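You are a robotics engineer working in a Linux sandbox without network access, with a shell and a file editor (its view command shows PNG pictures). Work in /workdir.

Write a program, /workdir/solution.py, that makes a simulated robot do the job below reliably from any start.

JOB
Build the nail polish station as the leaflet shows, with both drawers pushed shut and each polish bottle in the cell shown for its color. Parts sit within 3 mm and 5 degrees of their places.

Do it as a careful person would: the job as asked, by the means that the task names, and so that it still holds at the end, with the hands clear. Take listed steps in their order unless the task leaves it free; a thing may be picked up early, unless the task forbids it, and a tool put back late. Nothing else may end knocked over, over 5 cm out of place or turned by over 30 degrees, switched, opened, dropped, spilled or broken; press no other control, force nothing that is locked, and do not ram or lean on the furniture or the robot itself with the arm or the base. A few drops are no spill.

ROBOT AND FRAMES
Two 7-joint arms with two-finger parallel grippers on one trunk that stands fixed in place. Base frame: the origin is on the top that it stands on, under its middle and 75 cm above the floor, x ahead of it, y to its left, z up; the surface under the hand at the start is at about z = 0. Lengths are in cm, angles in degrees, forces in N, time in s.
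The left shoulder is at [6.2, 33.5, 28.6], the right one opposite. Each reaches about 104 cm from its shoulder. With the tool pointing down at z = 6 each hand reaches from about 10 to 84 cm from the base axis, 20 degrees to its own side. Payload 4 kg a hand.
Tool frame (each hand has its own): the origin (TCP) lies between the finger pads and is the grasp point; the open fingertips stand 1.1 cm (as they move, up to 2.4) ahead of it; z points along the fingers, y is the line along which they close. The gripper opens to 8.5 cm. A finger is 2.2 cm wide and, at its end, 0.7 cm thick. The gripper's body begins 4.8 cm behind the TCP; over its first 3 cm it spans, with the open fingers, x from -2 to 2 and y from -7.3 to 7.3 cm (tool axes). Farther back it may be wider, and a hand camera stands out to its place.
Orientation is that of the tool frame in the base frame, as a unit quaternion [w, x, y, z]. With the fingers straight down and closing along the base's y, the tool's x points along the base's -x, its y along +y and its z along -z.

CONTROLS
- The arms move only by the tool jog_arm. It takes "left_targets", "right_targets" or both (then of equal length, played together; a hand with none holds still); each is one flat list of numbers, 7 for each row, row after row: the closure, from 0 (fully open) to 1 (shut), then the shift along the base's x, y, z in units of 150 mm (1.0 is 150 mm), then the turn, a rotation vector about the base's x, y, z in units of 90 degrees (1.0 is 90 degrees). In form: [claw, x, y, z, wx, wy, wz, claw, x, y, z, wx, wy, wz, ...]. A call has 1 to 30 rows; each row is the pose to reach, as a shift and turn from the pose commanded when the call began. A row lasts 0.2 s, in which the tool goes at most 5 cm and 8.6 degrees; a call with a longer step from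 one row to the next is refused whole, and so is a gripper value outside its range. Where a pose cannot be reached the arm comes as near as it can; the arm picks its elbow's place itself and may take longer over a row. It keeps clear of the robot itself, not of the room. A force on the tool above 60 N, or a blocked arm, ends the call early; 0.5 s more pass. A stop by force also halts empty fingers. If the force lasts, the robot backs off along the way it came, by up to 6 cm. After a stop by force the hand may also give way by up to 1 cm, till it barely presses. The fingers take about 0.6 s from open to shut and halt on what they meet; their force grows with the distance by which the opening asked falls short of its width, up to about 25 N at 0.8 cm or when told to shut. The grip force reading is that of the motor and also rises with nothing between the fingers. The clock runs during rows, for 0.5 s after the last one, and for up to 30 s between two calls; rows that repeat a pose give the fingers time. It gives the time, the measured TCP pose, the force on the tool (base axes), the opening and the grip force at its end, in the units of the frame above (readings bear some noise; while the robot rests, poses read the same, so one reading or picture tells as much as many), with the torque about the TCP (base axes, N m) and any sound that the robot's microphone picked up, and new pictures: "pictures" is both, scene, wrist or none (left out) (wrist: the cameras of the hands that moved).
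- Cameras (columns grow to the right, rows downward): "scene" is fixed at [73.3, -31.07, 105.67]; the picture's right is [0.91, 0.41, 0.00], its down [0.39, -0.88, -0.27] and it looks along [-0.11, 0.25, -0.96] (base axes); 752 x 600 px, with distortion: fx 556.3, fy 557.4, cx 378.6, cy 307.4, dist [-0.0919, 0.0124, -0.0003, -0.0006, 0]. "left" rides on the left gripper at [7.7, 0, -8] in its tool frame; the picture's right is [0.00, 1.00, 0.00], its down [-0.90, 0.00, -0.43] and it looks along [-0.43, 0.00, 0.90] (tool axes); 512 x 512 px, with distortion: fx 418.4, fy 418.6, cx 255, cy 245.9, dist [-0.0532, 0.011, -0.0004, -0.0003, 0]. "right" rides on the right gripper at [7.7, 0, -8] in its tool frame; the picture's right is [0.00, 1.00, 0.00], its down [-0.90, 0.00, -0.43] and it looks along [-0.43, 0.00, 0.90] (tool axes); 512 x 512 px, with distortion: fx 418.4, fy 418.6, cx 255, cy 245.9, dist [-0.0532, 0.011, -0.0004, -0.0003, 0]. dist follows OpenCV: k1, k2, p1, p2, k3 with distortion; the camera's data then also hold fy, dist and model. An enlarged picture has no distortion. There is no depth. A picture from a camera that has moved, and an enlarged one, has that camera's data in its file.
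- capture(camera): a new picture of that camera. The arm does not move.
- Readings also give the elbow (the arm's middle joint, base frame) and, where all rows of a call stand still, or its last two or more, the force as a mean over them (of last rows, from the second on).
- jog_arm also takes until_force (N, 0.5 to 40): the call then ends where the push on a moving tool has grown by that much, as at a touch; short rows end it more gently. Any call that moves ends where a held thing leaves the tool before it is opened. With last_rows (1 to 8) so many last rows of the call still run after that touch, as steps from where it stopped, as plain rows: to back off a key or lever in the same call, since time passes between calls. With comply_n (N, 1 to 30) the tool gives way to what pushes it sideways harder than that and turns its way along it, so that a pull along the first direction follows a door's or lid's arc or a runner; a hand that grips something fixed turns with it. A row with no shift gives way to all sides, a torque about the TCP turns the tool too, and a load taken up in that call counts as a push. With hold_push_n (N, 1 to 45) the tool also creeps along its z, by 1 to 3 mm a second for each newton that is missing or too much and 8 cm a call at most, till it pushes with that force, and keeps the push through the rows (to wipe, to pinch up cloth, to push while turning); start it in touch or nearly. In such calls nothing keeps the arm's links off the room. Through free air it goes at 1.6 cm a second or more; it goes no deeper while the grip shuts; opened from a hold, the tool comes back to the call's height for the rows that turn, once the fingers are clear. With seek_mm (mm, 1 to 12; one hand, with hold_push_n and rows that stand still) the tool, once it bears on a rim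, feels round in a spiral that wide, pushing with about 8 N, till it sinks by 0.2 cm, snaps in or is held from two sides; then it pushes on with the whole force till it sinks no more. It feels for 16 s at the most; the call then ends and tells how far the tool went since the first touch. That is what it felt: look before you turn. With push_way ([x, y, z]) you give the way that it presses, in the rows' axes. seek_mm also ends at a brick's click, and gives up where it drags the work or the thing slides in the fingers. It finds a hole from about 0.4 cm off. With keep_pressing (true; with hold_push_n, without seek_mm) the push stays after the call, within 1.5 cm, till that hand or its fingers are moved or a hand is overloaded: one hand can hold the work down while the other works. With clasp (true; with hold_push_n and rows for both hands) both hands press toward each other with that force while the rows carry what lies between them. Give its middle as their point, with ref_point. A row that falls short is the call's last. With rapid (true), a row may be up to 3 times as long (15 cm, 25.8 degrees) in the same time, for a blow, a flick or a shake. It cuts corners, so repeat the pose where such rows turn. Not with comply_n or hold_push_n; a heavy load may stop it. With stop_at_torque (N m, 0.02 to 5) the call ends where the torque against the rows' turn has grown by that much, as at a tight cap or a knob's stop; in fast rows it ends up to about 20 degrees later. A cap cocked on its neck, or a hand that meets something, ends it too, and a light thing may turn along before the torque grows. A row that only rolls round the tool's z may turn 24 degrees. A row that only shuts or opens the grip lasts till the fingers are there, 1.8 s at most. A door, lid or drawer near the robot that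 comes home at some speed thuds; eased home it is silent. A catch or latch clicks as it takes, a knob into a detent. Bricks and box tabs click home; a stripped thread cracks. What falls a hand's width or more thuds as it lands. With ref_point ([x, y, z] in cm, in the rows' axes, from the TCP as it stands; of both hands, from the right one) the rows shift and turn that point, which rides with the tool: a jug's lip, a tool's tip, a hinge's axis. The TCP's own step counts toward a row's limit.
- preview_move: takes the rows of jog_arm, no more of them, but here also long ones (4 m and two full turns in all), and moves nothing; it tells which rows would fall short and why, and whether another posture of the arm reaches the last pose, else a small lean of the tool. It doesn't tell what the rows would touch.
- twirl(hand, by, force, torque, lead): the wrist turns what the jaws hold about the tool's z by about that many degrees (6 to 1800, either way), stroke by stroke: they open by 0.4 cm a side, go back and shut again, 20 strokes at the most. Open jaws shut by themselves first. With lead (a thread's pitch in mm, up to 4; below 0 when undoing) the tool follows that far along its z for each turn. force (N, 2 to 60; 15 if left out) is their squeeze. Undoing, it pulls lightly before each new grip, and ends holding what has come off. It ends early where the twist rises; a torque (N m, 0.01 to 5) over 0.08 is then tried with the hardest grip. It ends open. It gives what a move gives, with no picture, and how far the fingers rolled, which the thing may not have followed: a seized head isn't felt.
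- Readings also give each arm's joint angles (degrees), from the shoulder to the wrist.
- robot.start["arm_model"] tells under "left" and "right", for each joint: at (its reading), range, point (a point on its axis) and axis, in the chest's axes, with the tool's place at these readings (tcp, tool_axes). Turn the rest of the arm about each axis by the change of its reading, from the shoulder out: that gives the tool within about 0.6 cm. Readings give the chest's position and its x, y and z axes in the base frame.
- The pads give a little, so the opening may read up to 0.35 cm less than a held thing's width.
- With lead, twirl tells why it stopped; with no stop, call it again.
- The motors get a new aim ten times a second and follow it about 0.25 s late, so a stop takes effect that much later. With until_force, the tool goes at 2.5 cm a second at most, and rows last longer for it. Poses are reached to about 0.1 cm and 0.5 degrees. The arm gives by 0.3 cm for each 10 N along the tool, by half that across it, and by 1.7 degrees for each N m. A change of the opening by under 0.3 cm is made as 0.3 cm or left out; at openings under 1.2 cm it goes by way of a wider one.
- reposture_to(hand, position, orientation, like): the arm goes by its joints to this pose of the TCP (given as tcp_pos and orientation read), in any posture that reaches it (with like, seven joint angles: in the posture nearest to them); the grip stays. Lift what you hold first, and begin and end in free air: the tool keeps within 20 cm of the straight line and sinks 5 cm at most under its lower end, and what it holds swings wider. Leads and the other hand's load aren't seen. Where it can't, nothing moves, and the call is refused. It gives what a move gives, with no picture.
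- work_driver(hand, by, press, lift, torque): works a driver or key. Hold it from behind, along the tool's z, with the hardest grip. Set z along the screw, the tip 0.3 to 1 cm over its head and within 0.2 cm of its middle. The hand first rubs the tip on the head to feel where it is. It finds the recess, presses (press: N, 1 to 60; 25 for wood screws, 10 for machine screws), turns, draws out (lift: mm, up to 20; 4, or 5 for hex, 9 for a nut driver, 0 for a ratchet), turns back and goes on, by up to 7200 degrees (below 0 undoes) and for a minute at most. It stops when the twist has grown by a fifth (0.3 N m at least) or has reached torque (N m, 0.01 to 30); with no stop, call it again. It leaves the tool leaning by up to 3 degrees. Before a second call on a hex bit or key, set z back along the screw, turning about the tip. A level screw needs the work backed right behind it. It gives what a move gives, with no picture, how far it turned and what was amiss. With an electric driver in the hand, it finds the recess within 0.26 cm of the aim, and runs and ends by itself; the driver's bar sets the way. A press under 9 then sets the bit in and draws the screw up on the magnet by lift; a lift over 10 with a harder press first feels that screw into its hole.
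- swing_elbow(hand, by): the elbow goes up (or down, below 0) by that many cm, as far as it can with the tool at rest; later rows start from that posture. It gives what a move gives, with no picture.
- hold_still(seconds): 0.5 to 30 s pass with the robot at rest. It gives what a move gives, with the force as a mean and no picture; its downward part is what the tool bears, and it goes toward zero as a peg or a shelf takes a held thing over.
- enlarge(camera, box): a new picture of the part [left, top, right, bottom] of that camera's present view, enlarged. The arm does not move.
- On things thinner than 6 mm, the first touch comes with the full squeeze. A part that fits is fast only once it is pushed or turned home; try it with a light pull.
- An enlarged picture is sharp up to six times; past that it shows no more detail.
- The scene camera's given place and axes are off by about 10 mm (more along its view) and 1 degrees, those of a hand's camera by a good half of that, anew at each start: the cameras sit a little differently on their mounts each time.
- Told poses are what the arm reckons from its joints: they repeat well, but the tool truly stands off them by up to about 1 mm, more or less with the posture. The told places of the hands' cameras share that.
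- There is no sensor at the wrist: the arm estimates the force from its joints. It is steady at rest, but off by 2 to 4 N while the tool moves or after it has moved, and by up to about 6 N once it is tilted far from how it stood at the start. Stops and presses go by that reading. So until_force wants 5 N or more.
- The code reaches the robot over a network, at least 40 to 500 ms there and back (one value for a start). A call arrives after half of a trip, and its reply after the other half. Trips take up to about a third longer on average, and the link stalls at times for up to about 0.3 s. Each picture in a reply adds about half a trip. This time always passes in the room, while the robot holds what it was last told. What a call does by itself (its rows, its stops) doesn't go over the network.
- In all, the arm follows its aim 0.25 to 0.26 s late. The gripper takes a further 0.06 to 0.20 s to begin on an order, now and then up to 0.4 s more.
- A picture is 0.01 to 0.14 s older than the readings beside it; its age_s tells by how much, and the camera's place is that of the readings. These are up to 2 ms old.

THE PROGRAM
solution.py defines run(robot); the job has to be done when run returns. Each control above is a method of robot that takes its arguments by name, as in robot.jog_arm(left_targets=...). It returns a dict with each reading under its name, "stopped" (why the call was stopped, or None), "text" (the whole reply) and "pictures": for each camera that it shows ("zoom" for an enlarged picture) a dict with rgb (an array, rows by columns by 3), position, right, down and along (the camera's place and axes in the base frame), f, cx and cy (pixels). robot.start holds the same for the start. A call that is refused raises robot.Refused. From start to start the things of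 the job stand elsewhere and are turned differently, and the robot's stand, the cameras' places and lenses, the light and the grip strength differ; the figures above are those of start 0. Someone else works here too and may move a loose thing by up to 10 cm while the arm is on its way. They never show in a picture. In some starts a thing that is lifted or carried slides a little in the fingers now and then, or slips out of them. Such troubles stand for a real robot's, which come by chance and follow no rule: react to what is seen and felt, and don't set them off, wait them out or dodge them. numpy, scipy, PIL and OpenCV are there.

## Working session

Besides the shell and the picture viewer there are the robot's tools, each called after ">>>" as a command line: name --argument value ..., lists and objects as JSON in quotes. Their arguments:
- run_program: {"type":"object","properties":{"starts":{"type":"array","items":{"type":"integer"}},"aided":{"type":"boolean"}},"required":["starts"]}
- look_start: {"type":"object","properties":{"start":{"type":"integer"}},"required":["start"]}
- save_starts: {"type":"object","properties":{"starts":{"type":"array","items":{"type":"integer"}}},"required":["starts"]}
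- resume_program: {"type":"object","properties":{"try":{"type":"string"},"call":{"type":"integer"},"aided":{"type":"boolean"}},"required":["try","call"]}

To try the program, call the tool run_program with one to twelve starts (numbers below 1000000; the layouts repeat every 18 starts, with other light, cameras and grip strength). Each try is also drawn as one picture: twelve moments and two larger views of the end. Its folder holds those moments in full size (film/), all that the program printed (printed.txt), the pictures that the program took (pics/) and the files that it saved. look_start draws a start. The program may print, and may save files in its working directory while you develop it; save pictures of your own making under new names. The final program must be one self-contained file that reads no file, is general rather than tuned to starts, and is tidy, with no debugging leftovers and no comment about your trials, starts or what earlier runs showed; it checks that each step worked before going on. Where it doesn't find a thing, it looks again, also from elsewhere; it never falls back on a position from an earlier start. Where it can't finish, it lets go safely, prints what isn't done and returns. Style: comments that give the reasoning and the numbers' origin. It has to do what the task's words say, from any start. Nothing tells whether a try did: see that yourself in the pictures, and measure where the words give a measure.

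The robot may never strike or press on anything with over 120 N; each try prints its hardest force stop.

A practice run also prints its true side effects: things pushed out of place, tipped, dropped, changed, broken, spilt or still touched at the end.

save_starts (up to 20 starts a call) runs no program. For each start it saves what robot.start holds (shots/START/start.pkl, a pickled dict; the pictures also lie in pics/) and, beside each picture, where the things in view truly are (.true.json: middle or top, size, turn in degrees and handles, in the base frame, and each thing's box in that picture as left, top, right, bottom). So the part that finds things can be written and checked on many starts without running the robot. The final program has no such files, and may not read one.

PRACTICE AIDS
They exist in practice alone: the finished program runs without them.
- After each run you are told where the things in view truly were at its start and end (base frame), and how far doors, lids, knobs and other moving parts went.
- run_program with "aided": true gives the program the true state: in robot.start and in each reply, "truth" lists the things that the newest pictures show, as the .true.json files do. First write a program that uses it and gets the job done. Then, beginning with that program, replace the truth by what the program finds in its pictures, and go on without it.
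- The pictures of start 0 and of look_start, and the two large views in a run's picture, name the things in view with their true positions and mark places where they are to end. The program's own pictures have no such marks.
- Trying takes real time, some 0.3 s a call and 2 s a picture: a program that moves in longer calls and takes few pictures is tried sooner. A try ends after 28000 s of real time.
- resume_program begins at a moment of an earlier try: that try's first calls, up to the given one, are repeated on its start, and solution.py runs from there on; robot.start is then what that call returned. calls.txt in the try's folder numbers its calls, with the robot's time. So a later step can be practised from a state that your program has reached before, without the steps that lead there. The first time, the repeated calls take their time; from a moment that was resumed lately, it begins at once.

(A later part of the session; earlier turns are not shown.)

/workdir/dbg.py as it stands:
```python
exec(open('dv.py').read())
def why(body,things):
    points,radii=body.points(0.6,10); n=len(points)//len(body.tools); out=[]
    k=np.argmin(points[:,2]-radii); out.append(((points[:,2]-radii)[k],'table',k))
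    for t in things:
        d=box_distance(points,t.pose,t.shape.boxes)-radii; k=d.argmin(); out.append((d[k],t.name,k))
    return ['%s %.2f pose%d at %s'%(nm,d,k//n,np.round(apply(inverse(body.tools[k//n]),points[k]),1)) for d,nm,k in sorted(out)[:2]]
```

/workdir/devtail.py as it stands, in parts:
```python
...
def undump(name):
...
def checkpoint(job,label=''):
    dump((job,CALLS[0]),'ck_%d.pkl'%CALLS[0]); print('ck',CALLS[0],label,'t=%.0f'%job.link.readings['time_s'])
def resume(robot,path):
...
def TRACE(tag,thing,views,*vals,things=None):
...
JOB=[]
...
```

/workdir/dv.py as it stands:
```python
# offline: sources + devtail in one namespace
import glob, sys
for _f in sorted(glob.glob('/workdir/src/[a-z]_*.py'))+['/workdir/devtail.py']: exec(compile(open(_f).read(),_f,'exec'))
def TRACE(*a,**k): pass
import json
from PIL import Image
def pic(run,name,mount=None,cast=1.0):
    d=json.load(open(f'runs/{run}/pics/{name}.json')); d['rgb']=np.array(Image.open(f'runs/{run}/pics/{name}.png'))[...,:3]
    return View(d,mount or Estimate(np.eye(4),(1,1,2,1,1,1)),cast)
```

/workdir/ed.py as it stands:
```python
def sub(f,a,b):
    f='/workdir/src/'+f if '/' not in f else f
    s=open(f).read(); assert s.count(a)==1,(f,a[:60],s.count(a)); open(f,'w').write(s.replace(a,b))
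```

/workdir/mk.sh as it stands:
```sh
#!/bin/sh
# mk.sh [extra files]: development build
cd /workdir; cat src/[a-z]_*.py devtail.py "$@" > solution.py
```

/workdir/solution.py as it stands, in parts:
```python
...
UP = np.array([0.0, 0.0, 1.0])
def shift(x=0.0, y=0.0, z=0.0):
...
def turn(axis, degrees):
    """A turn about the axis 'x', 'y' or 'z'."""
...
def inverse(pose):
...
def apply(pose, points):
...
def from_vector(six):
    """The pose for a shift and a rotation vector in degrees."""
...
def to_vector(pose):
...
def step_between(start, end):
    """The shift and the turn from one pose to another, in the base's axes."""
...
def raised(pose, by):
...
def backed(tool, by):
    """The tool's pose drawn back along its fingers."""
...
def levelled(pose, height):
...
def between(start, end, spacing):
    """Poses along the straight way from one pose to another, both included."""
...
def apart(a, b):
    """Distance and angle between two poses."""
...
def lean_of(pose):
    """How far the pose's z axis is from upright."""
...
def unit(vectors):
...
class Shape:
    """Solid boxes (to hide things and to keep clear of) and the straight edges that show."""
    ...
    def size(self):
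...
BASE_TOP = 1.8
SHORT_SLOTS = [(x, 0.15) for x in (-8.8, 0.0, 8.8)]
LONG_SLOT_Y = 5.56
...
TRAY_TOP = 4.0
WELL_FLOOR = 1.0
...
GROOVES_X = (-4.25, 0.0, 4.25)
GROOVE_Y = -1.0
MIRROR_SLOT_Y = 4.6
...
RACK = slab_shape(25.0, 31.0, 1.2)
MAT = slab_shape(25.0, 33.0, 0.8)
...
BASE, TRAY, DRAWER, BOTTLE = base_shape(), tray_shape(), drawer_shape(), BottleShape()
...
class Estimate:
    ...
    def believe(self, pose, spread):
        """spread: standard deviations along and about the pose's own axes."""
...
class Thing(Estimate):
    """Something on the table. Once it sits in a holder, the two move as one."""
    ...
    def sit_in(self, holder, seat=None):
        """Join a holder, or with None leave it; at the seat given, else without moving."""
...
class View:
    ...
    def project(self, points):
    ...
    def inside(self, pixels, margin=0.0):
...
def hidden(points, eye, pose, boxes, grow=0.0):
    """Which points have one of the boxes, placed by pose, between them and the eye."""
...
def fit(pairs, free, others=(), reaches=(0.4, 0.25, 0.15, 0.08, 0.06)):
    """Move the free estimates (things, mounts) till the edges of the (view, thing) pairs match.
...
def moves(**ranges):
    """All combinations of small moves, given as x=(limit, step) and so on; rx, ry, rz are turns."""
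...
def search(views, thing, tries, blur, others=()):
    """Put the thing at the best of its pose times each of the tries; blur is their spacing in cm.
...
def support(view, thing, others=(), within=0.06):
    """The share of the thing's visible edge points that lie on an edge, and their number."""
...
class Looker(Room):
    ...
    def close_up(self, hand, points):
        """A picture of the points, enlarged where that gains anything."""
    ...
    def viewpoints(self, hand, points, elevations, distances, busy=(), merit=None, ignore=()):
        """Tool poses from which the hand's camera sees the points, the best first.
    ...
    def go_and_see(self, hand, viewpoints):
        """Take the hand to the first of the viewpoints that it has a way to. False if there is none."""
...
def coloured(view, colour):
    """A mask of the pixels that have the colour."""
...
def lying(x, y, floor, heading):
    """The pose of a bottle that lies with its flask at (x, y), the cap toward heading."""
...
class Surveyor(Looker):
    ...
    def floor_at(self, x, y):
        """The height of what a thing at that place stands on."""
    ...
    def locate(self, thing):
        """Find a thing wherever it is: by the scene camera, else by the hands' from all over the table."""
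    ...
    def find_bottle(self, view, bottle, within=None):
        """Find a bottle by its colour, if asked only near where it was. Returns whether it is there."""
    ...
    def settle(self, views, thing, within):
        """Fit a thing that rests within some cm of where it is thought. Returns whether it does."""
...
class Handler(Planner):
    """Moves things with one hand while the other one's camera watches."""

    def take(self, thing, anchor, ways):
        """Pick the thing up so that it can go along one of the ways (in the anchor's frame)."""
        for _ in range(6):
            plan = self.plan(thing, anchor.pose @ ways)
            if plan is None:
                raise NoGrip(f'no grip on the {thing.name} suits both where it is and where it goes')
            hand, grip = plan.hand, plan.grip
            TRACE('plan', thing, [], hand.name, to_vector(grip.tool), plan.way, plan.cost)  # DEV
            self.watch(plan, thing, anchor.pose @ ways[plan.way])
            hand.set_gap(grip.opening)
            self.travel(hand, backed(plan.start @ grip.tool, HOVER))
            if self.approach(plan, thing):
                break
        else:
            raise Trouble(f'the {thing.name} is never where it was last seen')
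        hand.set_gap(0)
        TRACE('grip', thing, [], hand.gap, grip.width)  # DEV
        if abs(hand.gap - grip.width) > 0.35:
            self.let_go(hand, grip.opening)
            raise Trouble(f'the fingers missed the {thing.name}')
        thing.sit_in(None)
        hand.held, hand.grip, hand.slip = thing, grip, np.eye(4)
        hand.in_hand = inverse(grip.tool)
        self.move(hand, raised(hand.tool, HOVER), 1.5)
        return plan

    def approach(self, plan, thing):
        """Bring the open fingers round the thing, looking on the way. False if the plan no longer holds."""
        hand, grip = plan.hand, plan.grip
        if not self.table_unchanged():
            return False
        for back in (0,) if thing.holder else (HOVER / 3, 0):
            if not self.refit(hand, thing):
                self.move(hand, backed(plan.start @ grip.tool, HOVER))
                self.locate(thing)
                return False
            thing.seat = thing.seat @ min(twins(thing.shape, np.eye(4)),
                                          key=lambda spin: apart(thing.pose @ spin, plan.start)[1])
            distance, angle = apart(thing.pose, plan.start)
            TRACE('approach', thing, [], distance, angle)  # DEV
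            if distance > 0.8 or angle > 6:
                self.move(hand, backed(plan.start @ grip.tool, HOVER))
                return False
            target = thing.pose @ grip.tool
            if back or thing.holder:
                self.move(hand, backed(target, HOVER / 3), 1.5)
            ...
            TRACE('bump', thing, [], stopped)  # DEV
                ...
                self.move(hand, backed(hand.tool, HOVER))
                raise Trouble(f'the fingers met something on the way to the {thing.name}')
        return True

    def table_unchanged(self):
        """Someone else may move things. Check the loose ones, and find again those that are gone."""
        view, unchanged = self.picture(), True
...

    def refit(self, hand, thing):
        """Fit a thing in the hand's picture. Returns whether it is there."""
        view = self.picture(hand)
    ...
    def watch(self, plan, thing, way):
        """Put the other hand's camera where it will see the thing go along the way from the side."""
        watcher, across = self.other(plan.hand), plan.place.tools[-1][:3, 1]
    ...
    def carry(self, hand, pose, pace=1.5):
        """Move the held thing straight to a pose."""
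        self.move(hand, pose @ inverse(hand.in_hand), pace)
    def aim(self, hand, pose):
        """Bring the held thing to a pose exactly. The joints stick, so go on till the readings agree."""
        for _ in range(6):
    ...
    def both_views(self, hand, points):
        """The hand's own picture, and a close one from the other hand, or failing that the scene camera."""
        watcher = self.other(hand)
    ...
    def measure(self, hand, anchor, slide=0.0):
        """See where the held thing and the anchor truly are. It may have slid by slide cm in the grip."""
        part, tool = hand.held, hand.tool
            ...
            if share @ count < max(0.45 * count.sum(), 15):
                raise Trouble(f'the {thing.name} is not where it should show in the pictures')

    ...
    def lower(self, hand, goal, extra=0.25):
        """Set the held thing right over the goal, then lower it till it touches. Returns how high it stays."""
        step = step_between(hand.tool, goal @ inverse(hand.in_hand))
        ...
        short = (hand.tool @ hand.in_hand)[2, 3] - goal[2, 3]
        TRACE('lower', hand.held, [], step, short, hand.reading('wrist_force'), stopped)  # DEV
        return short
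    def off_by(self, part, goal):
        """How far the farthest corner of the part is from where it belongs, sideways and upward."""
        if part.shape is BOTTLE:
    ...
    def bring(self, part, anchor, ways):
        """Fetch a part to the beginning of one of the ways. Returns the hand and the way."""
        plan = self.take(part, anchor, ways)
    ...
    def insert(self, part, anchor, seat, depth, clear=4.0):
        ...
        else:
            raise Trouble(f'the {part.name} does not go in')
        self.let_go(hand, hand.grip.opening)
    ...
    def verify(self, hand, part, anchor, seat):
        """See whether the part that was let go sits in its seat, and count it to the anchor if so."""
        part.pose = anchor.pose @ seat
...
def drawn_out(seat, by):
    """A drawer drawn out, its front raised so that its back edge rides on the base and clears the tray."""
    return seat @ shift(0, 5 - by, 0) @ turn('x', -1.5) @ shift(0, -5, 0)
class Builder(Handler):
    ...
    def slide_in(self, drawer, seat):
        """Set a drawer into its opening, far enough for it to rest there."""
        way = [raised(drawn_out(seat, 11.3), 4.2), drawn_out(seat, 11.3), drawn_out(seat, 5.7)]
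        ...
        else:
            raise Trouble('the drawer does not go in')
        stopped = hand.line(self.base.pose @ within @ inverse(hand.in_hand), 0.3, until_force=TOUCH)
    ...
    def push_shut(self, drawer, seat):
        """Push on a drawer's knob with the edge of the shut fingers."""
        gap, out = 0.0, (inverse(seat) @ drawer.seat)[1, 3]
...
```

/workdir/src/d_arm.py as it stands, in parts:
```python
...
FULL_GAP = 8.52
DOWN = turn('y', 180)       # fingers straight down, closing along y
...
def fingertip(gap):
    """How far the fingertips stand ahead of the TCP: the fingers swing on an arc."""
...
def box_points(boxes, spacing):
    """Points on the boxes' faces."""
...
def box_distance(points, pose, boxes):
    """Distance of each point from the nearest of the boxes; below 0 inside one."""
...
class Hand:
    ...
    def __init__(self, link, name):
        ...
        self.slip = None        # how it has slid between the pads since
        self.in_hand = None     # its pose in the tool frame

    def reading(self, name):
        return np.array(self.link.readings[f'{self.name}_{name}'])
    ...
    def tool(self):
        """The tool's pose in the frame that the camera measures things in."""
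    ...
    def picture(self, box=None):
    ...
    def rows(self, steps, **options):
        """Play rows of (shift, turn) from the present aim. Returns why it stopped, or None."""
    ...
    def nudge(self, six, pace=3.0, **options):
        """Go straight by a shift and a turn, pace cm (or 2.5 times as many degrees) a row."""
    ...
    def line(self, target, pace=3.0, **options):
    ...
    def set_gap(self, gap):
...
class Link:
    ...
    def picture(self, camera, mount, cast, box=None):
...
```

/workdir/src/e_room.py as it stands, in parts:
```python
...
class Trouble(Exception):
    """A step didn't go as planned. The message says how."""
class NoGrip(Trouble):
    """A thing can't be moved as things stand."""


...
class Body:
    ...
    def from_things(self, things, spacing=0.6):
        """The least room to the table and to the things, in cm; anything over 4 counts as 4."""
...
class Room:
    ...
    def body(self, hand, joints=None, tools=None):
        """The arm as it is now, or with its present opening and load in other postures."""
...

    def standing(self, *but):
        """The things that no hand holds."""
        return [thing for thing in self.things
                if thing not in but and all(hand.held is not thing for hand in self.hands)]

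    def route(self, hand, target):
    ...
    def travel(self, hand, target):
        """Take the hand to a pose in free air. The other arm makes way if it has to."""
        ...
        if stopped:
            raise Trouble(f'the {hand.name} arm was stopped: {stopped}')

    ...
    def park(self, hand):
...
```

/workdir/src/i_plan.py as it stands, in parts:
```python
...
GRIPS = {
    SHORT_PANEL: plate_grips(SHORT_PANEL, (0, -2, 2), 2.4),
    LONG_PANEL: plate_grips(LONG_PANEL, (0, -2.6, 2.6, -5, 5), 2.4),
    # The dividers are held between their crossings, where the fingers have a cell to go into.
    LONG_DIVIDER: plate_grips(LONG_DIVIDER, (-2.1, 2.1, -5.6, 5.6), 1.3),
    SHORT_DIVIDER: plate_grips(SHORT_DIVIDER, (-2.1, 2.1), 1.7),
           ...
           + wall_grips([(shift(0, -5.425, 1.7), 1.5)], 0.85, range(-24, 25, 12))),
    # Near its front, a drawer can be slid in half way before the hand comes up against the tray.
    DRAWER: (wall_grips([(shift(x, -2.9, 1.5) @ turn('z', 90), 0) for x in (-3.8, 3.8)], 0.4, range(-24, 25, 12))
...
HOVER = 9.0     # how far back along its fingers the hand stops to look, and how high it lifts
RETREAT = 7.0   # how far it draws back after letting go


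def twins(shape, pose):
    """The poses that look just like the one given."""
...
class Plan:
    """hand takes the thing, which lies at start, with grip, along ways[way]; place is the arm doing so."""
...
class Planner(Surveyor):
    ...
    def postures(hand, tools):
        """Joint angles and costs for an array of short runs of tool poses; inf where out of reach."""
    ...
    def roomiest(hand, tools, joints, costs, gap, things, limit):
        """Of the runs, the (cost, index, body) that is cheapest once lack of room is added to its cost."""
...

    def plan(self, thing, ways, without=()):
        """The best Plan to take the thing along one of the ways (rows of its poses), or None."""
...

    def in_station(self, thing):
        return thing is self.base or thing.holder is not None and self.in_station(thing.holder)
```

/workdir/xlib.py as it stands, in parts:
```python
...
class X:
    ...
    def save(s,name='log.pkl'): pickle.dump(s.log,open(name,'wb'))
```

View /workdir/runs/016_start0/tr/003_verify.jpg

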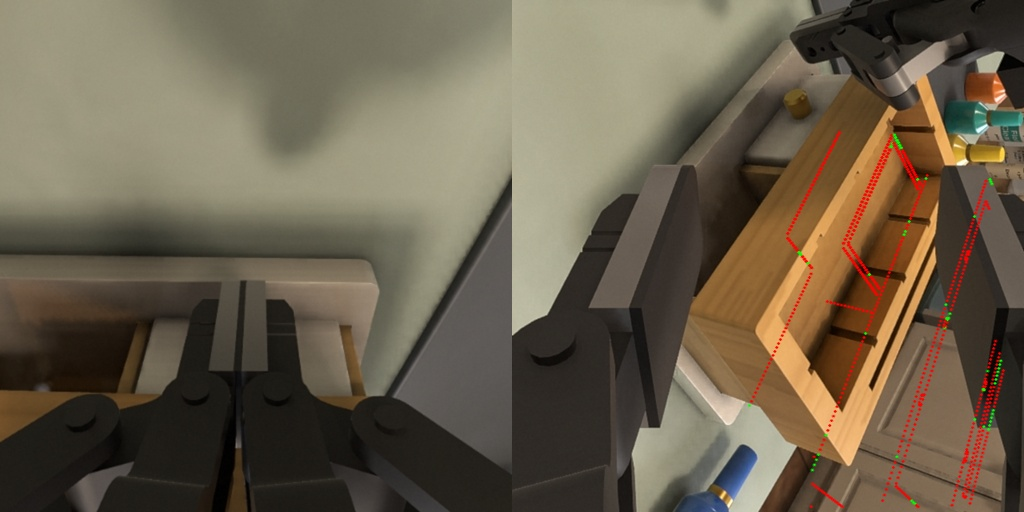

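```bash
cd /workdir; python - <<'E'
from ed import sub
f='i_plan.py'
s=open('src/'+f).read()
a=s.index('    def plan(self'); b=s.index('    def in_station')
s=s[:a]+'''    def picks(self, thing):
        """For each hand and grip: the least that the pick can cost, and its runs for the thing's twins."""
        options = []
        for hand in self.hands:
            grasps = twins(thing.shape, thing.pose) @ np.array([grip.tool for grip in GRIPS[thing.shape]])[:, None]
            tools = np.stack([raised(grasps, HOVER), raised(grasps, HOVER / 3), backed(grasps, HOVER),
                              backed(grasps, HOVER / 3), grasps], axis=2)
            joints, costs = self.postures(hand, tools)
            costs += np.abs(joints[:, :, -1] - hand.joints).max(axis=2) / 600      # short swings save time
            options += [(grip.cost + runs[2].min(), hand, grip, runs)
                        for grip, *runs in zip(GRIPS[thing.shape], tools, joints, costs)]
        return sorted(options, key=lambda option: option[0])

    def plan(self, thing, ways, without=()):
        """The best Plan to take the thing along one of the ways (rows of its poses), or None."""
        others, outline = self.standing(thing, *without), box_points(thing.shape.boxes, 0.8)
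        loose = [other for other in others if other.shape not in (RACK, MAT) and not self.in_station(other)]
        blocked = [np.inf if any(box_distance(apply(pose, outline), other.pose, other.shape.boxes).min() < 0.4
                                 for pose in way for other in loose
                                 if np.linalg.norm(other.middle - pose[:3, 3]) < other.radius + 2 * thing.radius)
                   else 0.0 for way in ways]

        def placing(hand, grip, in_hand, posture, limit):
            tools = ways @ inverse(in_hand)
            tools = np.concatenate([backed(tools[:, -1:], RETREAT), backed(tools[:, -1:], RETREAT / 3), tools], axis=1)
            joints, costs = self.postures(hand, tools)
            costs += blocked + np.abs(joints[:, -1] - posture).max(axis=1) / 400
            return self.roomiest(hand, tools, joints, costs, grip.opening, others, limit)

        if hand := self.hand_with(thing):
            cost, way, place = placing(hand, hand.grip, hand.in_hand, hand.joints, np.inf)
            return place and Plan(hand, hand.grip, thing.pose, way, self.body(hand), place, cost)
        best, limit = None, np.inf if min(blocked) == 0 else 0.0
        for least, hand, grip, runs in self.picks(thing):
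            if least >= limit:
                break
            first, start, pick = self.roomiest(hand, *runs, grip.opening, others, limit - grip.cost)
            if pick:
                second, way, place = placing(hand, grip, inverse(grip.tool), runs[1][start, -1],
                                             limit - grip.cost - first)
                if place:
                    limit = grip.cost + first + second
                    best = Plan(hand, grip, twins(thing.shape, thing.pose)[start], way, pick, place, limit)
        return best

    def free_spots(self, thing):
        """Roomy, flat places for the thing, spread over the table."""
        reach = np.linalg.norm(thing.shape.size[:2]) / 2
        spots = np.array([(x, y, 0.5) for x in range(16, 80, 2) for y in range(-60, 60, 2)])
        spots = spots[[self.within_table(spot) > reach + 2 for spot in spots]]
        rim = box_distance(spots, self.mat.pose, MAT.boxes * (1, 1, 100) - (0, 0, 40))
        boxes = [(other.pose, other.shape.boxes) for other in self.standing(thing, self.mat)] + [(self.base.pose, LANES)]
        room = np.min([box_distance(spots + 2 * UP, *entry) for entry in boxes], axis=0) - reach
        merit = np.minimum(room, 9) - np.linalg.norm(spots - self.base.middle, axis=1) / 15
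        chosen = []
        for i in np.argsort(-merit):
            if room[i] > 3 and abs(rim[i]) > reach + 1 and all(np.linalg.norm(spots[i] - spot) > 8 for spot in chosen):
                chosen.append(spots[i])
        return [shift(x, y, self.floor_at(x, y)) for x, y, _ in chosen[:8]]

    def within_table(self, point):
        """How far a point is inside the outline of mat, rack and leaflet. All that is table."""
        corners = np.concatenate([thing.corners[:, :2] for thing in (self.mat, self.rack, self.leaflet)])
        return cv2.pointPolygonTest(cv2.convexHull(np.float32(corners)), (float(point[0]), float(point[1])), True)

'''+s[b:]
s=s.replace('''RETREAT = 7.0   # how far it draws back after letting go
''','''RETREAT = 7.0   # how far it draws back after letting go
LANES = Shape([[(-10, 10), (-19.5, -6), (1.5, 10)]]).boxes      # in front of the base: the way in for the drawers
''')
open('src/'+f,'w').write(s)
sub('e_room.py','''    def standing(self, *but):
        """The things that no hand holds."""
        return [thing for thing in self.things
                if thing not in but and all(hand.held is not thing for hand in self.hands)]
''','''    def hand_with(self, thing):
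        return next((hand for hand in self.hands if hand.held is thing), None)

    def standing(self, *but):
        """The things that no hand holds."""
        return [thing for thing in self.things if thing not in but and not self.hand_with(thing)]
''')
sub('e_room.py','''    """A thing can't be moved as things stand."""
''','''    """A thing can't be moved along any of these ways, as things stand."""

    def __init__(self, thing, ways):
        super().__init__(f'no grip on the {thing.name} suits both where it is and where it goes')
        self.thing, self.ways = thing, ways
''')
sub('d_arm.py','''        self.in_hand = None     # its pose in the tool frame
''','''        self.in_hand = None     # its pose in the tool frame
        self.origin = None      # the holder and the seat that it came from
''')
E
cat > src/j_handle.py <<'E'
# --------------------------------------------------------------------------
# Taking a thing, seeing how it sits in the fingers, and putting it down.
# --------------------------------------------------------------------------

TOUCH = 8.0             # N: twice the error of the force reading, and half of what slides a part in the grip
PADS = shift(0, 0, 1.4)     # the middle of the pads' contact, in the tool frame


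def placed(anchor, poses):
    """Poses given in an anchor's frame; without an anchor they are in the robot's already."""
    return anchor.pose @ poses if anchor else poses


def off_by(part, goal):
    """How far the farthest corner of the part is from where it belongs, sideways and upward."""
    spots = [(0, 0, 0), (0, 0, 4)] if part.shape is BOTTLE else box_points(part.shape.boxes, 100)
    miss = apply(part.pose, spots) - apply(goal, spots)
    return np.linalg.norm(miss[:, :2], axis=1).max(), miss[:, 2].max()


class Handler(Planner):
    """Moves things with one hand while the other one's camera watches."""

    watching = False    # whether the idle hand's camera is on the work

    def grasp(self, thing, anchor, ways):
        """Take hold of the thing so that it can go along one of the ways (in the anchor's frame)."""
        for _ in range(6):
            plan = self.plan(thing, placed(anchor, ways))
            if plan is None:
                raise NoGrip(thing, placed(anchor, ways))
            hand, grip = plan.hand, plan.grip
            TRACE('plan', thing, [], hand.name, to_vector(grip.tool), plan.way, plan.cost)  # DEV
            self.watch(plan, thing, placed(anchor, ways[plan.way]))
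            hand.set_gap(grip.opening)
            self.travel(hand, backed(plan.start @ grip.tool, HOVER))
            if self.approach(plan, thing):
                break
        else:
            raise Trouble(f'the {thing.name} is never where it was last seen')
        hand.set_gap(0)
        TRACE('grip', thing, [], hand.gap, grip.width)  # DEV
        if abs(hand.gap - grip.width) > min(0.35, grip.width / 2):
            self.let_go(hand, grip.opening)
            raise Trouble(f'the fingers missed the {thing.name}')
        hand.origin = thing.holder, thing.seat
        thing.sit_in(None)
        hand.held, hand.grip, hand.slip = thing, grip, np.eye(4)
        hand.in_hand = inverse(grip.tool)
        return plan

    def approach(self, plan, thing):
        """Bring the open fingers round the thing, looking on the way. False if the plan no longer holds."""
        hand, grip = plan.hand, plan.grip
        if not self.table_unchanged():
            return False
        for back in (0,) if thing.holder else (HOVER / 3, 0):
            if not self.refit(hand, thing):
                self.move(hand, backed(plan.start @ grip.tool, HOVER))
                self.locate(thing)
                return False
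            thing.seat = thing.seat @ min(twins(thing.shape, np.eye(4)),
                                          key=lambda spin: apart(thing.pose @ spin, plan.start)[1])
            distance, angle = apart(thing.pose, plan.start)
            TRACE('approach', thing, [], distance, angle)  # DEV
            if distance > 0.8 or angle > 6:
                self.move(hand, backed(plan.start @ grip.tool, HOVER))
                return False
            target = thing.pose @ grip.tool
            if back or thing.holder:
                self.move(hand, backed(target, HOVER / 3), 1.5)
        if stopped := hand.line(target, 0.5, until_force=TOUCH):
            TRACE('bump', thing, [], stopped)  # DEV
            if apart(hand.tool, target)[0] > 0.5:
                self.move(hand, backed(hand.tool, HOVER))
                raise Trouble(f'the fingers met something on the way to the {thing.name}')
        return True

    def table_unchanged(self):
        """Someone else may move things. Check the loose ones, and find again those that are gone."""
        view = self.picture()
        for thing in self.loose() + [self.base]:
            if thing.shape is BOTTLE:
                axis = apply(thing.pose, [(0, 0, z) for z in np.arange(1, 6.6, 0.5)])
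                pixels = view.project(axis)
                screens = [(other.pose, other.shape.boxes) for other in self.standing(thing)] + view.blockers
                seen = view.inside(pixels, 1) & ~np.any([hidden(axis, view.pose[:3, 3], *screen, 0.5)
                                                         for screen in screens], axis=0)
                column, row = np.round(pixels[seen]).astype(int).T
                gone = seen.sum() > 8 and coloured(view, thing.name.split()[0])[row, column].mean() < 0.3
            else:
                share, count = support(view, thing, self.things, 0.4)
                gone = count > 120 and share < 0.5
            if gone:
                TRACE('gone', thing, [view])  # DEV
                self.locate(thing)
                return False
        return True

    def refit(self, hand, thing):
        """Fit a thing in the hand's picture. Returns whether it is there."""
        view = self.picture(hand)
        if thing.shape is BOTTLE and not thing.holder:
            found = self.find_bottle(view, thing, within=7)
            TRACE('refit', thing, [view], found)  # DEV
            return found
        return self.settle([view], thing.holder or thing, 1.2) and support(view, thing, self.things, 0.15)[0] > 0.4

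    def watch(self, plan, thing, way):
        """Put the other hand's camera where it will see the thing go along the way from the side."""
        watcher, across = self.other(plan.hand), plan.place.tools[-1][:3, 1]
        low = thing.shape.points[::12] if len(thing.shape.points) else box_points(thing.shape.boxes, 2)
        points = np.r_[apply(way[-2], low), apply(raised(way[-2], 3), low)]
        centre = points.mean(axis=0)
        # The working hand's own camera looks along its pads, so the view across them adds most.
        views = self.viewpoints(watcher, points, (35, 50), (26, 34), [plan.pick, plan.place],
                                lambda eye: 0.3 * abs(unit((eye - centre)[:2]) @ across[:2]), [thing])
        self.watching = self.go_and_see(watcher, views)
        if not self.watching:
            self.park(watcher)

    def move(self, hand, target, pace=3.0):
        if stopped := hand.line(target, pace):
            raise Trouble(f'the {hand.name} arm was stopped: {stopped}')

    def carry(self, hand, pose, pace=1.5):
        """Move the held thing straight to a pose."""
        self.move(hand, pose @ inverse(hand.in_hand), pace)

    def aim(self, hand, pose):
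        """Bring the held thing to a pose exactly. The joints stick, so go on till the readings agree."""
        for _ in range(6):
            hand.held.pose = hand.tool @ hand.in_hand
            if off_by(hand.held, pose)[0] < 0.05:
                break
            self.carry(hand, pose, 0.8)
        TRACE('aim', hand.held, [], _, off_by(hand.held, pose))  # DEV

    def both_views(self, hand, points):
        """The hand's own picture, and a close one from the other hand, or failing that the scene camera."""
        watcher = self.other(hand)
        return [self.picture(hand), self.close_up(watcher if self.watching else None, points)]

    def fit_anchor(self, views, anchor, within):
        """Fit an anchor that may have been nudged. It also ties the second camera to the first."""
        self.base.pose = levelled(self.base.pose, 0)
        search(views, anchor, moves(x=(within, 0.12), y=(within, 0.12), rz=(3 * within, 0.75)), 0.15, self.things)
        anchor.believe(anchor.pose, (0.3, 0.3, 0.15, 0.3, 0.3, 1))
        fit([(view, anchor) for view in views], [anchor, views[1].mount], self.things, (0.3, 0.2, 0.12))

    def confirm(self, views, thing):
        """Raise Trouble unless the thing's edges are where they should be."""
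        share, count = np.array([support(view, thing, self.things, 0.08) for view in views]).T
        TRACE('confirm', thing, [], share, count)  # DEV
        if share @ count < max(0.45 * count.sum(), 15):
            raise Trouble(f'the {thing.name} is not where it should show in the pictures')

    def measure(self, hand, anchor, slide):
        """See where the held thing and the anchor truly are. It may have slid by slide cm in the grip."""
        part, anchors = hand.held, [anchor] if anchor else []
        part.pose = hand.tool @ hand.in_hand
        views = self.both_views(hand, np.concatenate([thing.corners for thing in (part, *anchors)]))
        if anchor:
            self.fit_anchor(views, anchor, max(slide, 0.6))
        # Between flat pads a thing can only slide and swivel; the rest is the cameras' error.
        wobble = 0.4 if part.shape.size[1] < 1 else 1.5
        pads = Thing('pads', Shape([]), hand.tool @ PADS @ hand.slip, (0.3, 0.06, 0.3, wobble, 3, wobble))
        part.sit_in(pads, inverse(hand.grip.tool @ PADS))
        search(views, pads, moves(x=(slide, slide / 10), z=(slide, slide / 10), ry=(10 * slide, 1.25 * slide)),
               slide / 8, self.things)
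        pads.believe(pads.pose, pads.spread)
        fit([(view, thing) for view in views for thing in (pads, *anchors)], [pads, *anchors, views[1].mount],
            self.things, (0.25, 0.15, 0.1, 0.06))
        part.sit_in(None)
        slip = to_vector(inverse(hand.tool @ PADS) @ pads.pose)
        TRACE('measure', part, views, slip, to_vector(inverse(views[1].mount.prior) @ views[1].mount.pose), things=[part, *anchors])  # DEV
        self.confirm(views, part)
        hand.slip = from_vector(slip * (1, 0, 1, 0, 1, 0))
        hand.in_hand = inverse(hand.tool) @ part.pose
        if anchor:
            self.confirm(views, anchor)

    def let_go(self, hand, opening):
        hand.set_gap(opening)
        if hand.held:
            hand.held.pose, hand.held = hand.tool @ hand.in_hand, None
        self.move(hand, backed(hand.tool, RETREAT), 1.0)

    def lower(self, hand, goal, extra=0.25):
        """Set the held thing right over the goal, then lower it till it touches. Returns how high it stays."""
        step = step_between(hand.tool, goal @ inverse(hand.in_hand))
        # Correcting while sinking keeps the joints moving one way, so their friction doesn't jerk.
        drops = np.linspace(0.15, extra - step[2], min(int(-step[2] / 0.3) + 2, 30))
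        stopped = hand.rows([np.r_[step[:2], -drop, step[3:]] for drop in drops], until_force=TOUCH)
        short = (hand.tool @ hand.in_hand)[2, 3] - goal[2, 3]
        TRACE('lower', hand.held, [], step, short, hand.reading('wrist_force'), stopped and stopped[:60])  # DEV
        return short

    def bring(self, part, anchor, ways):
        """Fetch a part to the beginning of one of the ways. Returns the hand and the way."""
        if self.hand_with(part):
            plan = self.plan(part, placed(anchor, ways))
            if plan is None:
                raise NoGrip(part, placed(anchor, ways))
        else:
            plan = self.grasp(part, anchor, ways)
            self.move(plan.hand, raised(plan.hand.tool, HOVER), 1.5)
        hand, way = plan.hand, ways[plan.way]
        self.travel(hand, placed(anchor, way[0]) @ inverse(hand.in_hand))
        self.watch(plan, part, placed(anchor, way))
        self.measure(hand, anchor, 1.2)
        self.carry(hand, placed(anchor, way[0]))
        checkpoint(self, 'over ' + part.name)  # DEV
        return hand, way

    def insert(self, part, anchor, seat, depth, clear):
        """Put a part into its seat in the anchor, depth below the rim. It comes in clear cm over the seat."""
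        ways = np.array([[raised(twin, clear), raised(twin, depth), twin] for twin in twins(part.shape, seat)])
        hand, (_, _, seat) = self.bring(part, anchor, ways)
        for attempt in range(5):
            self.carry(hand, raised(anchor.pose @ seat, depth + 0.8), 0.8)
            self.measure(hand, anchor, 0.4)
            self.aim(hand, raised(anchor.pose @ seat, depth + 0.3))
            short = self.lower(hand, anchor.pose @ seat)
            if short > 0.25 and attempt > 0:
                stopped = hand.rows([np.zeros(6)] * 2, hold_push_n=10, seek_mm=4, push_way=[0, 0, -1])
                TRACE('seek', part, [], (hand.tool @ hand.in_hand)[2, 3] - (anchor.pose @ seat)[2, 3], stopped and stopped[:90])  # DEV
            self.measure(hand, anchor, 0.8)
            aside, high = off_by(part, anchor.pose @ seat)
            TRACE('home', part, [], aside, high, to_vector(inverse(anchor.pose @ seat) @ part.pose))  # DEV
            if high < 0.3:
                break
            self.move(hand, raised(hand.tool, depth + 1.5 - short), 0.8)
        else:
            raise Trouble(f'the {part.name} does not go in')
        self.let_go(hand, hand.grip.opening)
        self.verify(hand, part, anchor, seat)

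    def verify(self, hand, part, anchor, seat):
        """See whether the part that was let go sits in its seat, and count it to the anchor if so."""
        part.sit_in(None, anchor.pose @ seat)
        views = self.both_views(hand, np.r_[part.corners, anchor.corners])
        self.fit_anchor(views, anchor, 0.8)
        part.believe(anchor.pose @ seat, (0.2, 0.2, 0.3, 2, 2, 1))
        fit([(view, thing) for view in views for thing in (part, anchor)], [part, anchor, views[1].mount],
            self.things, (0.3, 0.2, 0.12, 0.08))
        aside, high = off_by(part, anchor.pose @ seat)
        TRACE('verify', part, views, aside, high, to_vector(inverse(anchor.pose @ seat) @ part.pose), things=[part, anchor])  # DEV
        self.confirm(views, anchor)
        self.confirm(views, part)
        if max(aside, high) > 0.5:
            raise Trouble(f'the {part.name} does not sit in its place')
        part.sit_in(anchor, seat)

    def set_down(self, thing, poses):
        """Put a thing on the table or the mat, at one of the poses."""
        ways = np.array([[raised(pose, 5), raised(pose, 1.5), pose] for pose in poses])
        hand, (_, above, pose) = self.bring(thing, None, ways)
        self.carry(hand, above)
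        self.measure(hand, None, 0.4)
        self.lower(hand, pose, 0.5)
        self.let_go(hand, hand.grip.opening)
        if not self.refit(hand, thing):
            self.locate(thing)

    def put_back(self, hand):
        holder, seat = hand.origin
        if holder:
            self.insert(hand.held, holder, seat, 1.0, HOVER)
        else:
            self.set_down(hand.held, [seat])


E
cat > src/k_build.py <<'E'
# --------------------------------------------------------------------------
# The leaflet's steps.
# --------------------------------------------------------------------------

SLOT_FLOOR = 0.8
# The middle panel goes in first: the base can be dragged by it.
PANEL_SEATS = [shift(*SHORT_SLOTS[k], SLOT_FLOOR) @ turn('z', 90) for k in (1, 0, 2)]
TRAY_SEAT = shift(0, 0.6, 5.8)
DRAWER_SEATS = [shift(x, 0.26, BASE_TOP) for x in (-4.4, 4.4)]
CELLS = {colour: shift(x, y, WELL_FLOOR)
         for y, row in ((1.1, ('teal', 'blue', 'purple', 'pink')), (-3.1, ('red', 'orange', 'yellow', 'green')))
         for colour, x in zip(row, (-6.35, -2.1, 2.1, 6.35))}
MIRROR_SEAT = shift(0, MIRROR_SLOT_Y, 1.5)


def drawn_out(seat, by):
    """A drawer drawn out, its front raised so that its back edge rides on the base and clears the tray."""
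    return seat @ shift(0, 5 - by, 0) @ turn('x', -1.5) @ shift(0, -5, 0)


def drawer_way(seat):
    """From over the tray's height down to the opening, and in till the hand nears the tray."""
    return np.array([[raised(drawn_out(seat, 11.3), 9.5), drawn_out(seat, 11.3), drawn_out(seat, 5.7)]])


class Builder(Handler):

    def steps(self):
        """The leaflet's steps in its order: what each is, and the function and arguments that do it."""
        base, tray, plates = self.base, self.tray, self.plates
        in_base, in_well = BASE_TOP - SLOT_FLOOR, TRAY_TOP - WELL_FLOOR
        # The last figure lifts each part over all that is in the station by then.
        for panel, seat in zip(plates, PANEL_SEATS):
            yield 'a short panel', self.insert, panel, base, seat, in_base, 6.5
            if seat is PANEL_SEATS[0]:
                yield 'room for the drawers', self.drag_base, panel
        yield 'the long panel', self.insert, plates[3], base, shift(0, LONG_SLOT_Y, SLOT_FLOOR), in_base, 6.5
        yield 'the tray', self.insert, tray, base, TRAY_SEAT, 0.5, 4.5
        for _ in DRAWER_SEATS:
            yield 'a drawer', self.next_drawer
        yield 'the long divider', self.insert, plates[4], tray, shift(0, GROOVE_Y, WELL_FLOOR), in_well, 6.5
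        for divider, x in zip(plates[5:], GROOVES_X):
            yield 'a short divider', self.insert, divider, tray, shift(x, GROOVE_Y, WELL_FLOOR) @ turn('z', 90), in_well, 6.5
        for colour, cell in CELLS.items():
            yield f'the {colour} bottle', self.insert, self.bottles[colour], tray, cell, in_well, 8.5
        yield 'the mirror', self.insert, plates[8], tray, MIRROR_SEAT, TRAY_TOP - MIRROR_SEAT[2, 3], 8.0

    def persist(self, step, *arguments):
        """Do a step. After a mishap, sort things out and try again."""
        for tries_left in range(5, -1, -1):
            try:
                return step(*arguments)
            except Trouble as trouble:
                print(trouble)
                TRACE('trouble', None, [], str(trouble))  # DEV
                checkpoint(self, 'trouble')  # DEV
                if not tries_left:
                    raise
                if isinstance(trouble, NoGrip):
                    self.make_room(trouble.thing, trouble.ways)
                else:
                    self.recover()

    def recover(self):
        """Get the hands clear, and find out anew where things are."""
        lost = []
        for hand in self.hands:
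            if hand.held and hand.gap < hand.grip.width - 0.25:
                lost.append(hand.held)
                hand.held.pose, hand.held = hand.tool @ hand.in_hand, None
            if hand.tool[2, 3] < 20:
                hand.line(raised(hand.tool, 8), 1.0)
        for thing in [self.base] + lost:
            self.locate(thing)

    def make_room(self, thing, ways):
        """Move aside what keeps the thing from being taken along the ways, or else the thing itself."""
        if hand := self.hand_with(thing):
            return self.persist(self.put_back, hand)
        if thing.shape is not BOTTLE or lean_of(thing.pose) < 45:
            others = [other for other in self.loose() if other is not thing]
            if plan := self.plan(thing, ways, others):
                outline = np.concatenate([apply(pose, box_points(thing.shape.boxes, 0.8)) for pose in ways[plan.way]])
                thing = min(others, key=lambda other: min(plan.pick.from_things([other]), plan.place.from_things([other]),
                                                          box_distance(outline, other.pose, other.shape.boxes).min()))
        if thing.shape in (BOTTLE, DRAWER, TRAY):
            self.persist(self.put_aside, thing)

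    def put_aside(self, thing):
        """Stand a thing in a free spot. A lying bottle may first have to be laid where that can be done."""
        poses = [spot @ turn('z', spin) for spot in self.free_spots(thing) for spin in range(0, 360, 30)]
        try:
            self.set_down(thing, poses)
        except NoGrip:
            if thing.shape is not BOTTLE or self.hand_with(thing):
                raise
            self.set_down(thing, [pose @ lying(0, 0, 0, heading) @ turn('z', spin) for pose in poses
                                  for heading in (0,) for spin in (0, 180)])

    def drag_base(self, panel):
        """If something stands where the drawers have to go in, drag the base by a panel to where nothing does."""
        def meets(pose, boxes, thing, margin):
            points = apply(thing.pose, box_points(thing.shape.boxes, 2))
            return box_distance(points, pose, boxes).min() < margin

        start, near = self.base.pose, [thing for thing in self.standing(self.base, panel)
                                       if np.linalg.norm(thing.middle - self.base.middle) < thing.radius + 35]
        stay = [thing for thing in near if thing not in self.plates[:4] and thing.shape not in (TRAY, DRAWER)]
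        options = []
        for move in moves(x=(10, 2), y=(10, 2), rz=(45, 15)):
            distance, angle = apart(np.eye(4), move)
            options.append((distance + angle / 6, start @ move))
        best = (np.inf, start)
        for effort, pose in sorted(options, key=lambda option: option[0]):
            if effort >= best[0]:
                break
            # Moving a bottle away counts as much as a long drag.
            cost = effort + sum(12 if thing.shape is BOTTLE else np.inf for thing in stay if meets(pose, LANES, thing, 0.2))
            if cost < best[0] and (effort == 0 or self.within_table(pose[:3, 3]) > 8 and not any(
                    meets(step, BASE.boxes, thing, 1.0) for step in between(start, pose, 2)[1:] for thing in near)):
                best = (cost, pose)
        TRACE('drag', panel, [], best[0], to_vector(inverse(start) @ best[1]))  # DEV
        if apart(start, best[1])[0] + apart(start, best[1])[1] < 1:
            return
        seat = panel.seat
        ways = np.array([[pose @ twin for pose in between(start, best[1], 4)] for twin in twins(panel.shape, seat)])
        plan = self.grasp(panel, None, ways)
        stopped = plan.hand.line(ways[plan.way, -1] @ plan.grip.tool, 0.6, until_force=20)
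        self.let_go(plan.hand, plan.grip.opening)
        seat = plan.hand.origin[1]
        self.base.pose = levelled(panel.pose @ inverse(seat), 0)
        panel.sit_in(self.base, seat)
        self.verify(plan.hand, panel, self.base, seat)
        if stopped:
            raise Trouble('the base met something as it was dragged')

    def next_drawer(self):
        """Put in whichever drawer is easiest, into whichever opening is free, and push it shut."""
        seated = [drawer for drawer in self.drawers if drawer.holder]
        if not any(drawer.seat[1, 3] < -0.5 for drawer in seated):
            seats = [seat for seat in DRAWER_SEATS if all(drawer.seat[0, 3] * seat[0, 3] < 0 for drawer in seated)]
            drawers = [drawer for drawer in self.drawers if self.hand_with(drawer)] or \
                      [drawer for drawer in self.drawers if not drawer.holder]

            def cost(pair):
                plan = self.plan(pair[0], self.base.pose @ drawer_way(pair[1]))
                return plan.cost if plan else np.inf
            self.slide_in(*min(itertools.product(drawers, seats), key=cost))
        self.push_shut(min((drawer for drawer in self.drawers if drawer.holder), key=lambda drawer: drawer.seat[1, 3]))

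    def slide_in(self, drawer, seat):
        """Set a drawer into its opening, far enough for it to rest there."""
        hand, (_, before, within) = self.bring(drawer, self.base, drawer_way(seat))
        self.carry(hand, raised(self.base.pose @ before, 0.5))
        for _ in range(5):
            self.measure(hand, self.base, 0.4)
            self.aim(hand, self.base.pose @ before)
            entered = drawn_out(seat, 8.3)      # 1.3 cm in between the panels
            stopped = hand.line(self.base.pose @ entered @ inverse(hand.in_hand), 0.3, until_force=TOUCH)
            self.measure(hand, self.base, 1.6)
            miss = to_vector(inverse(self.base.pose @ entered) @ drawer.pose)
            TRACE('enter', drawer, [], miss, hand.reading('wrist_force'), stopped)  # DEV
            if miss[1] > -0.6:
                break
            self.carry(hand, raised(self.base.pose @ before, 0.2), 0.5)
        else:
            raise Trouble('the drawer does not go in')
        stopped = hand.nudge(unit(self.base.pose[:3, 1]) * (within[1, 3] - entered[1, 3] - miss[1]), 0.3, until_force=TOUCH)
        self.measure(hand, self.base, 0.6)
        out = (inverse(self.base.pose @ seat) @ drawer.pose)[1, 3]
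        TRACE('within', drawer, [], to_vector(inverse(self.base.pose @ within) @ drawer.pose), hand.reading('wrist_force'), stopped)  # DEV
        self.let_go(hand, hand.grip.opening)
        drawer.sit_in(self.base, seat @ shift(0, out))

    def push_shut(self, drawer):
        """Push on a drawer's knob with the edge of the shut fingers."""
        seat = min(DRAWER_SEATS, key=lambda seat: apart(seat, drawer.seat)[0])
        out = (inverse(seat) @ drawer.seat)[1, 3]
        # The hand is wider than the fingers, so it leans out to keep off the tray.
        pushes = [backed(shift(0, -6.5, 1.5) @ turn('z', -90) @ turn('y', lean) @ shift(1.1) @ turn('z', flip) @ DOWN,
                         fingertip(0)) for lean in (10, 20, 30) for flip in (0, 180)]
        stages = [shift(0, out - 1.2, 7), shift(0, out - 1.2), shift(0, 0.2)]
        runs = np.array([[seat @ stage @ push for stage in stages] for push in pushes])
        options = []
        for hand in self.hands:
            joints, costs = self.postures(hand, self.base.pose @ runs)
            costs += np.abs(joints[:, 0] - hand.joints).max(axis=1) / 200
            cost, index, _ = self.roomiest(hand, self.base.pose @ runs, joints, costs, 0.0, self.standing(drawer), np.inf)
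            options.append((cost, index, hand))
        cost, index, hand = min(options, key=lambda option: option[0])
        TRACE('push', drawer, [], cost, index, hand.name)  # DEV
        if index is None:
            raise Trouble('no hand can get at the knob of the drawer')
        above, behind, shut = runs[index]
        hand.set_gap(0)
        self.travel(hand, self.base.pose @ above)
        self.move(hand, self.base.pose @ behind, 1.5)
        stopped = hand.line(self.base.pose @ shut, 0.5, until_force=15)
        TRACE('pushed', drawer, [], to_vector(inverse(self.base.pose @ shut) @ hand.tool), hand.reading('wrist_force'), stopped)  # DEV
        self.move(hand, self.base.pose @ seat @ shift(0, -3, 3) @ pushes[index], 1.5)
        hand.set_gap(FULL_GAP)
        self.verify(hand, drawer, self.base, seat)


E
cat >> devtail.py <<'E'
def go_on(job,first=0,last=99):
    t0=time.time()
    try:
        for k,(what,step,*args) in enumerate(job.steps()):
            if first<=k<=last:
                job.persist(step,*args); checkpoint(job,'%d %s'%(k,what))
    except Trouble as e: print('FAILED',k,what,e)
    print('real',round(time.time()-t0),'cpu',round(time.process_time()))
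E
sed -i "s/    dump((job,CALLS\[0\]),'ck_%d.pkl'%CALLS\[0\]); print('ck',CALLS\[0\],label,'t=%.0f'%job.link.readings\['time_s'\])/    dump((job,CALLS[0]),'ck_%d.pkl'%CALLS[0]); TRACE('CK',None,[],label)/" devtail.py; grep -n "def checkpoint" -A1 devtail.py
cat > exp.py <<'E'
def run(robot):
    job=resume(robot,'/workdir/runs/015_start0/ck_226.pkl'); JOB.append(job)
    go_on(job,6,11)
E
./mk.sh exp.py; python -c "import ast;ast.parse(open('solution.py').read())"
```

```text
40:def checkpoint(job,label=''):
41-    dump((job,CALLS[0]),'ck_%d.pkl'%CALLS[0]); TRACE('CK',None,[],label)
```

>>> resume_program --try "015_start0" --call 226 --aided true

```text
start 0: the program ran to its end; ended at 511 s after 47 calls; force stops 0; side effects: none; picture: runs/017_start0/film.png
truly, at the start (base frame, cm): station base middle [51.5, -2.4, 0.9], turned -82.0 degrees; short panel middle [51.8, -43.0, 3.1], turned 90.0 degrees; short panel middle [51.8, -35.0, 3.1], turned 90.0 degrees; short panel middle [51.8, -27.0, 3.1], turned 90.0 degrees; long panel middle [43.5, -33.0, 3.1], turned 90.0 degrees; bamboo tray middle [38.2, 23.0, 2.8], turned 90.0 degrees; small drawer middle [51.7, 17.0, 2.7], turned 90.0 degrees; small drawer middle [53.0, 36.7, 2.6], turned 6.0 degrees; long divider middle [39.5, -33.0, 1.9], turned 90.0 degrees; short divider middle [51.8, -39.0, 1.9], turned 90.0 degrees; short divider middle [51.8, -31.0, 1.9], turned 90.0 degrees; short divider middle [51.8, -23.0, 1.9], turned 90.0 degrees; polish bottle middle [61.1, -27.3, 4.8], turned -125.0 degrees; polish bottle middle [61.5, 32.0, 4.4], turned 90.0 degrees; polish bottle middle [61.5, 20.0, 4.4], turned 90.0 degrees; polish bottle middle [52.8, -49.7, 3.6], turned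 -80.0 degrees
truly, at the end (base frame, cm): station base middle [51.5, -2.4, 0.9], turned -82.0 degrees; short panel middle [53.0, -11.0, 3.5], turned 98.0 degrees; short panel middle [51.6, -2.3, 3.5], turned 99.0 degrees; bamboo tray middle [52.2, -2.2, 7.8], turned -81.0 degrees; small drawer middle [50.4, 2.0, 3.7], turned -82.0 degrees; small drawer middle [53.0, 36.7, 2.6], turned 6.0 degrees; long divider middle [39.5, -33.0, 1.9], turned 90.0 degrees; short divider middle [51.8, -39.0, 1.9], turned 90.0 degrees; short divider middle [51.8, -31.0, 1.9], turned 90.0 degrees; short divider middle [51.8, -23.0, 1.9], turned 90.0 degrees; polish bottle middle [61.1, -27.3, 4.8], turned -125.0 degrees; polish bottle middle [61.5, 32.0, 4.4], turned 90.0 degrees; polish bottle middle [61.5, 20.0, 4.4], turned 90.0 degrees; polish bottle middle [52.8, -49.7, 3.6], turned -80.0 degrees; polish bottle middle [61.5, 26.0, 4.4], turned 90.0 degrees; polish bottle middle [62.4, -14.4, 1.7], turned 0.0 degrees
the drawer is not where it should show in the pictures
FAILED 6 a drawer the base is nowhere to be seen
real 163 cpu 48
```

```bash
cd /workdir; cut -c1-200 runs/017_start0/trace.txt | head -24; ls runs/017_start0/tr | head -5
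```

```text
1 c226 t381 push drawer 0.3 1 left
2 c232 t391 pushed drawer [0.39 0.02 -0.08 -0.11 0.28 -0.08] [-8.7 -1.7 3.7] None
3 c236 t394 verify drawer 0.22 0.08 [-0.08 -0.2 0.07 0.03 -0.03 0.01]
4 c236 t394 confirm base [0.36 0.88] [154 546]
5 c236 t394 confirm drawer [0 0] [0 0]
6 c236 t394 trouble  the drawer is not where it should show in the pictures
7 c236 t394 CK  trouble
003_verify.jpg
```

View /workdir/runs/017_start0/tr/003_verify.jpg

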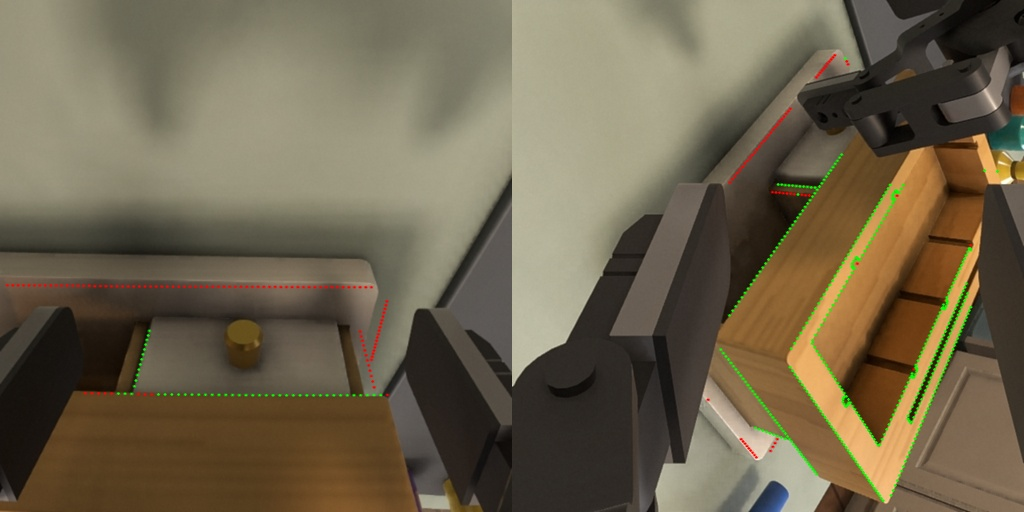

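```bash
cd /workdir; ls runs/017_start0/pics | head -6; python - <<'E'
exec(open('dbg.py').read())
job,_=undump('runs/017_start0/ck_236.pkl'); d=job.drawers[0]; h=job.hands[0]
n=sorted(glob.glob('runs/017_start0/pics/*_left.json'))
print(n[:3])
v=pic('017_start0',n[1 if '000' in n[0] else 0].split('/')[-1][:-5],h.mount)
P=job.base.pose@DRAWER_SEATS[0]
S=6; c=v.project(apply(P,(0,-5.7,1.9))); x0,y0=(c-60).astype(int)
im=cv2.resize(v.rgb[y0:y0+120,x0:x0+120],None,fx=S,fy=S,interpolation=cv2.INTER_CUBIC)
a=np.radians(np.arange(0,360,10))
for r,y,col in ((.7,-5,(255,0,0)),(.7,-6.3,(0,255,0)),(.5,-6.5,(0,128,255))):
    for p in v.project(apply(P,np.c_[r*np.cos(a),np.full(36,y),1.9+r*np.sin(a)])): cv2.circle(im,tuple(((p-(x0,y0)+.5)*S).astype(int).tolist()),2,col,-1)
for p in v.project(apply(P,np.c_[np.linspace(-4,4,40),np.full(40,-5),np.full(40,0.12)])): cv2.circle(im,tuple(((p-(x0,y0)+.5)*S).astype(int).tolist()),2,(255,0,255),-1)
Image.fromarray(im).save('v/knob.png')
E
```

```text
270_left.json
270_left.png
271_zoom.json
271_zoom.png
277_scene.json
277_scene.png
['runs/017_start0/pics/270_left.json', 'runs/017_start0/pics/282_left.json', 'runs/017_start0/pics/289_left.json']
```

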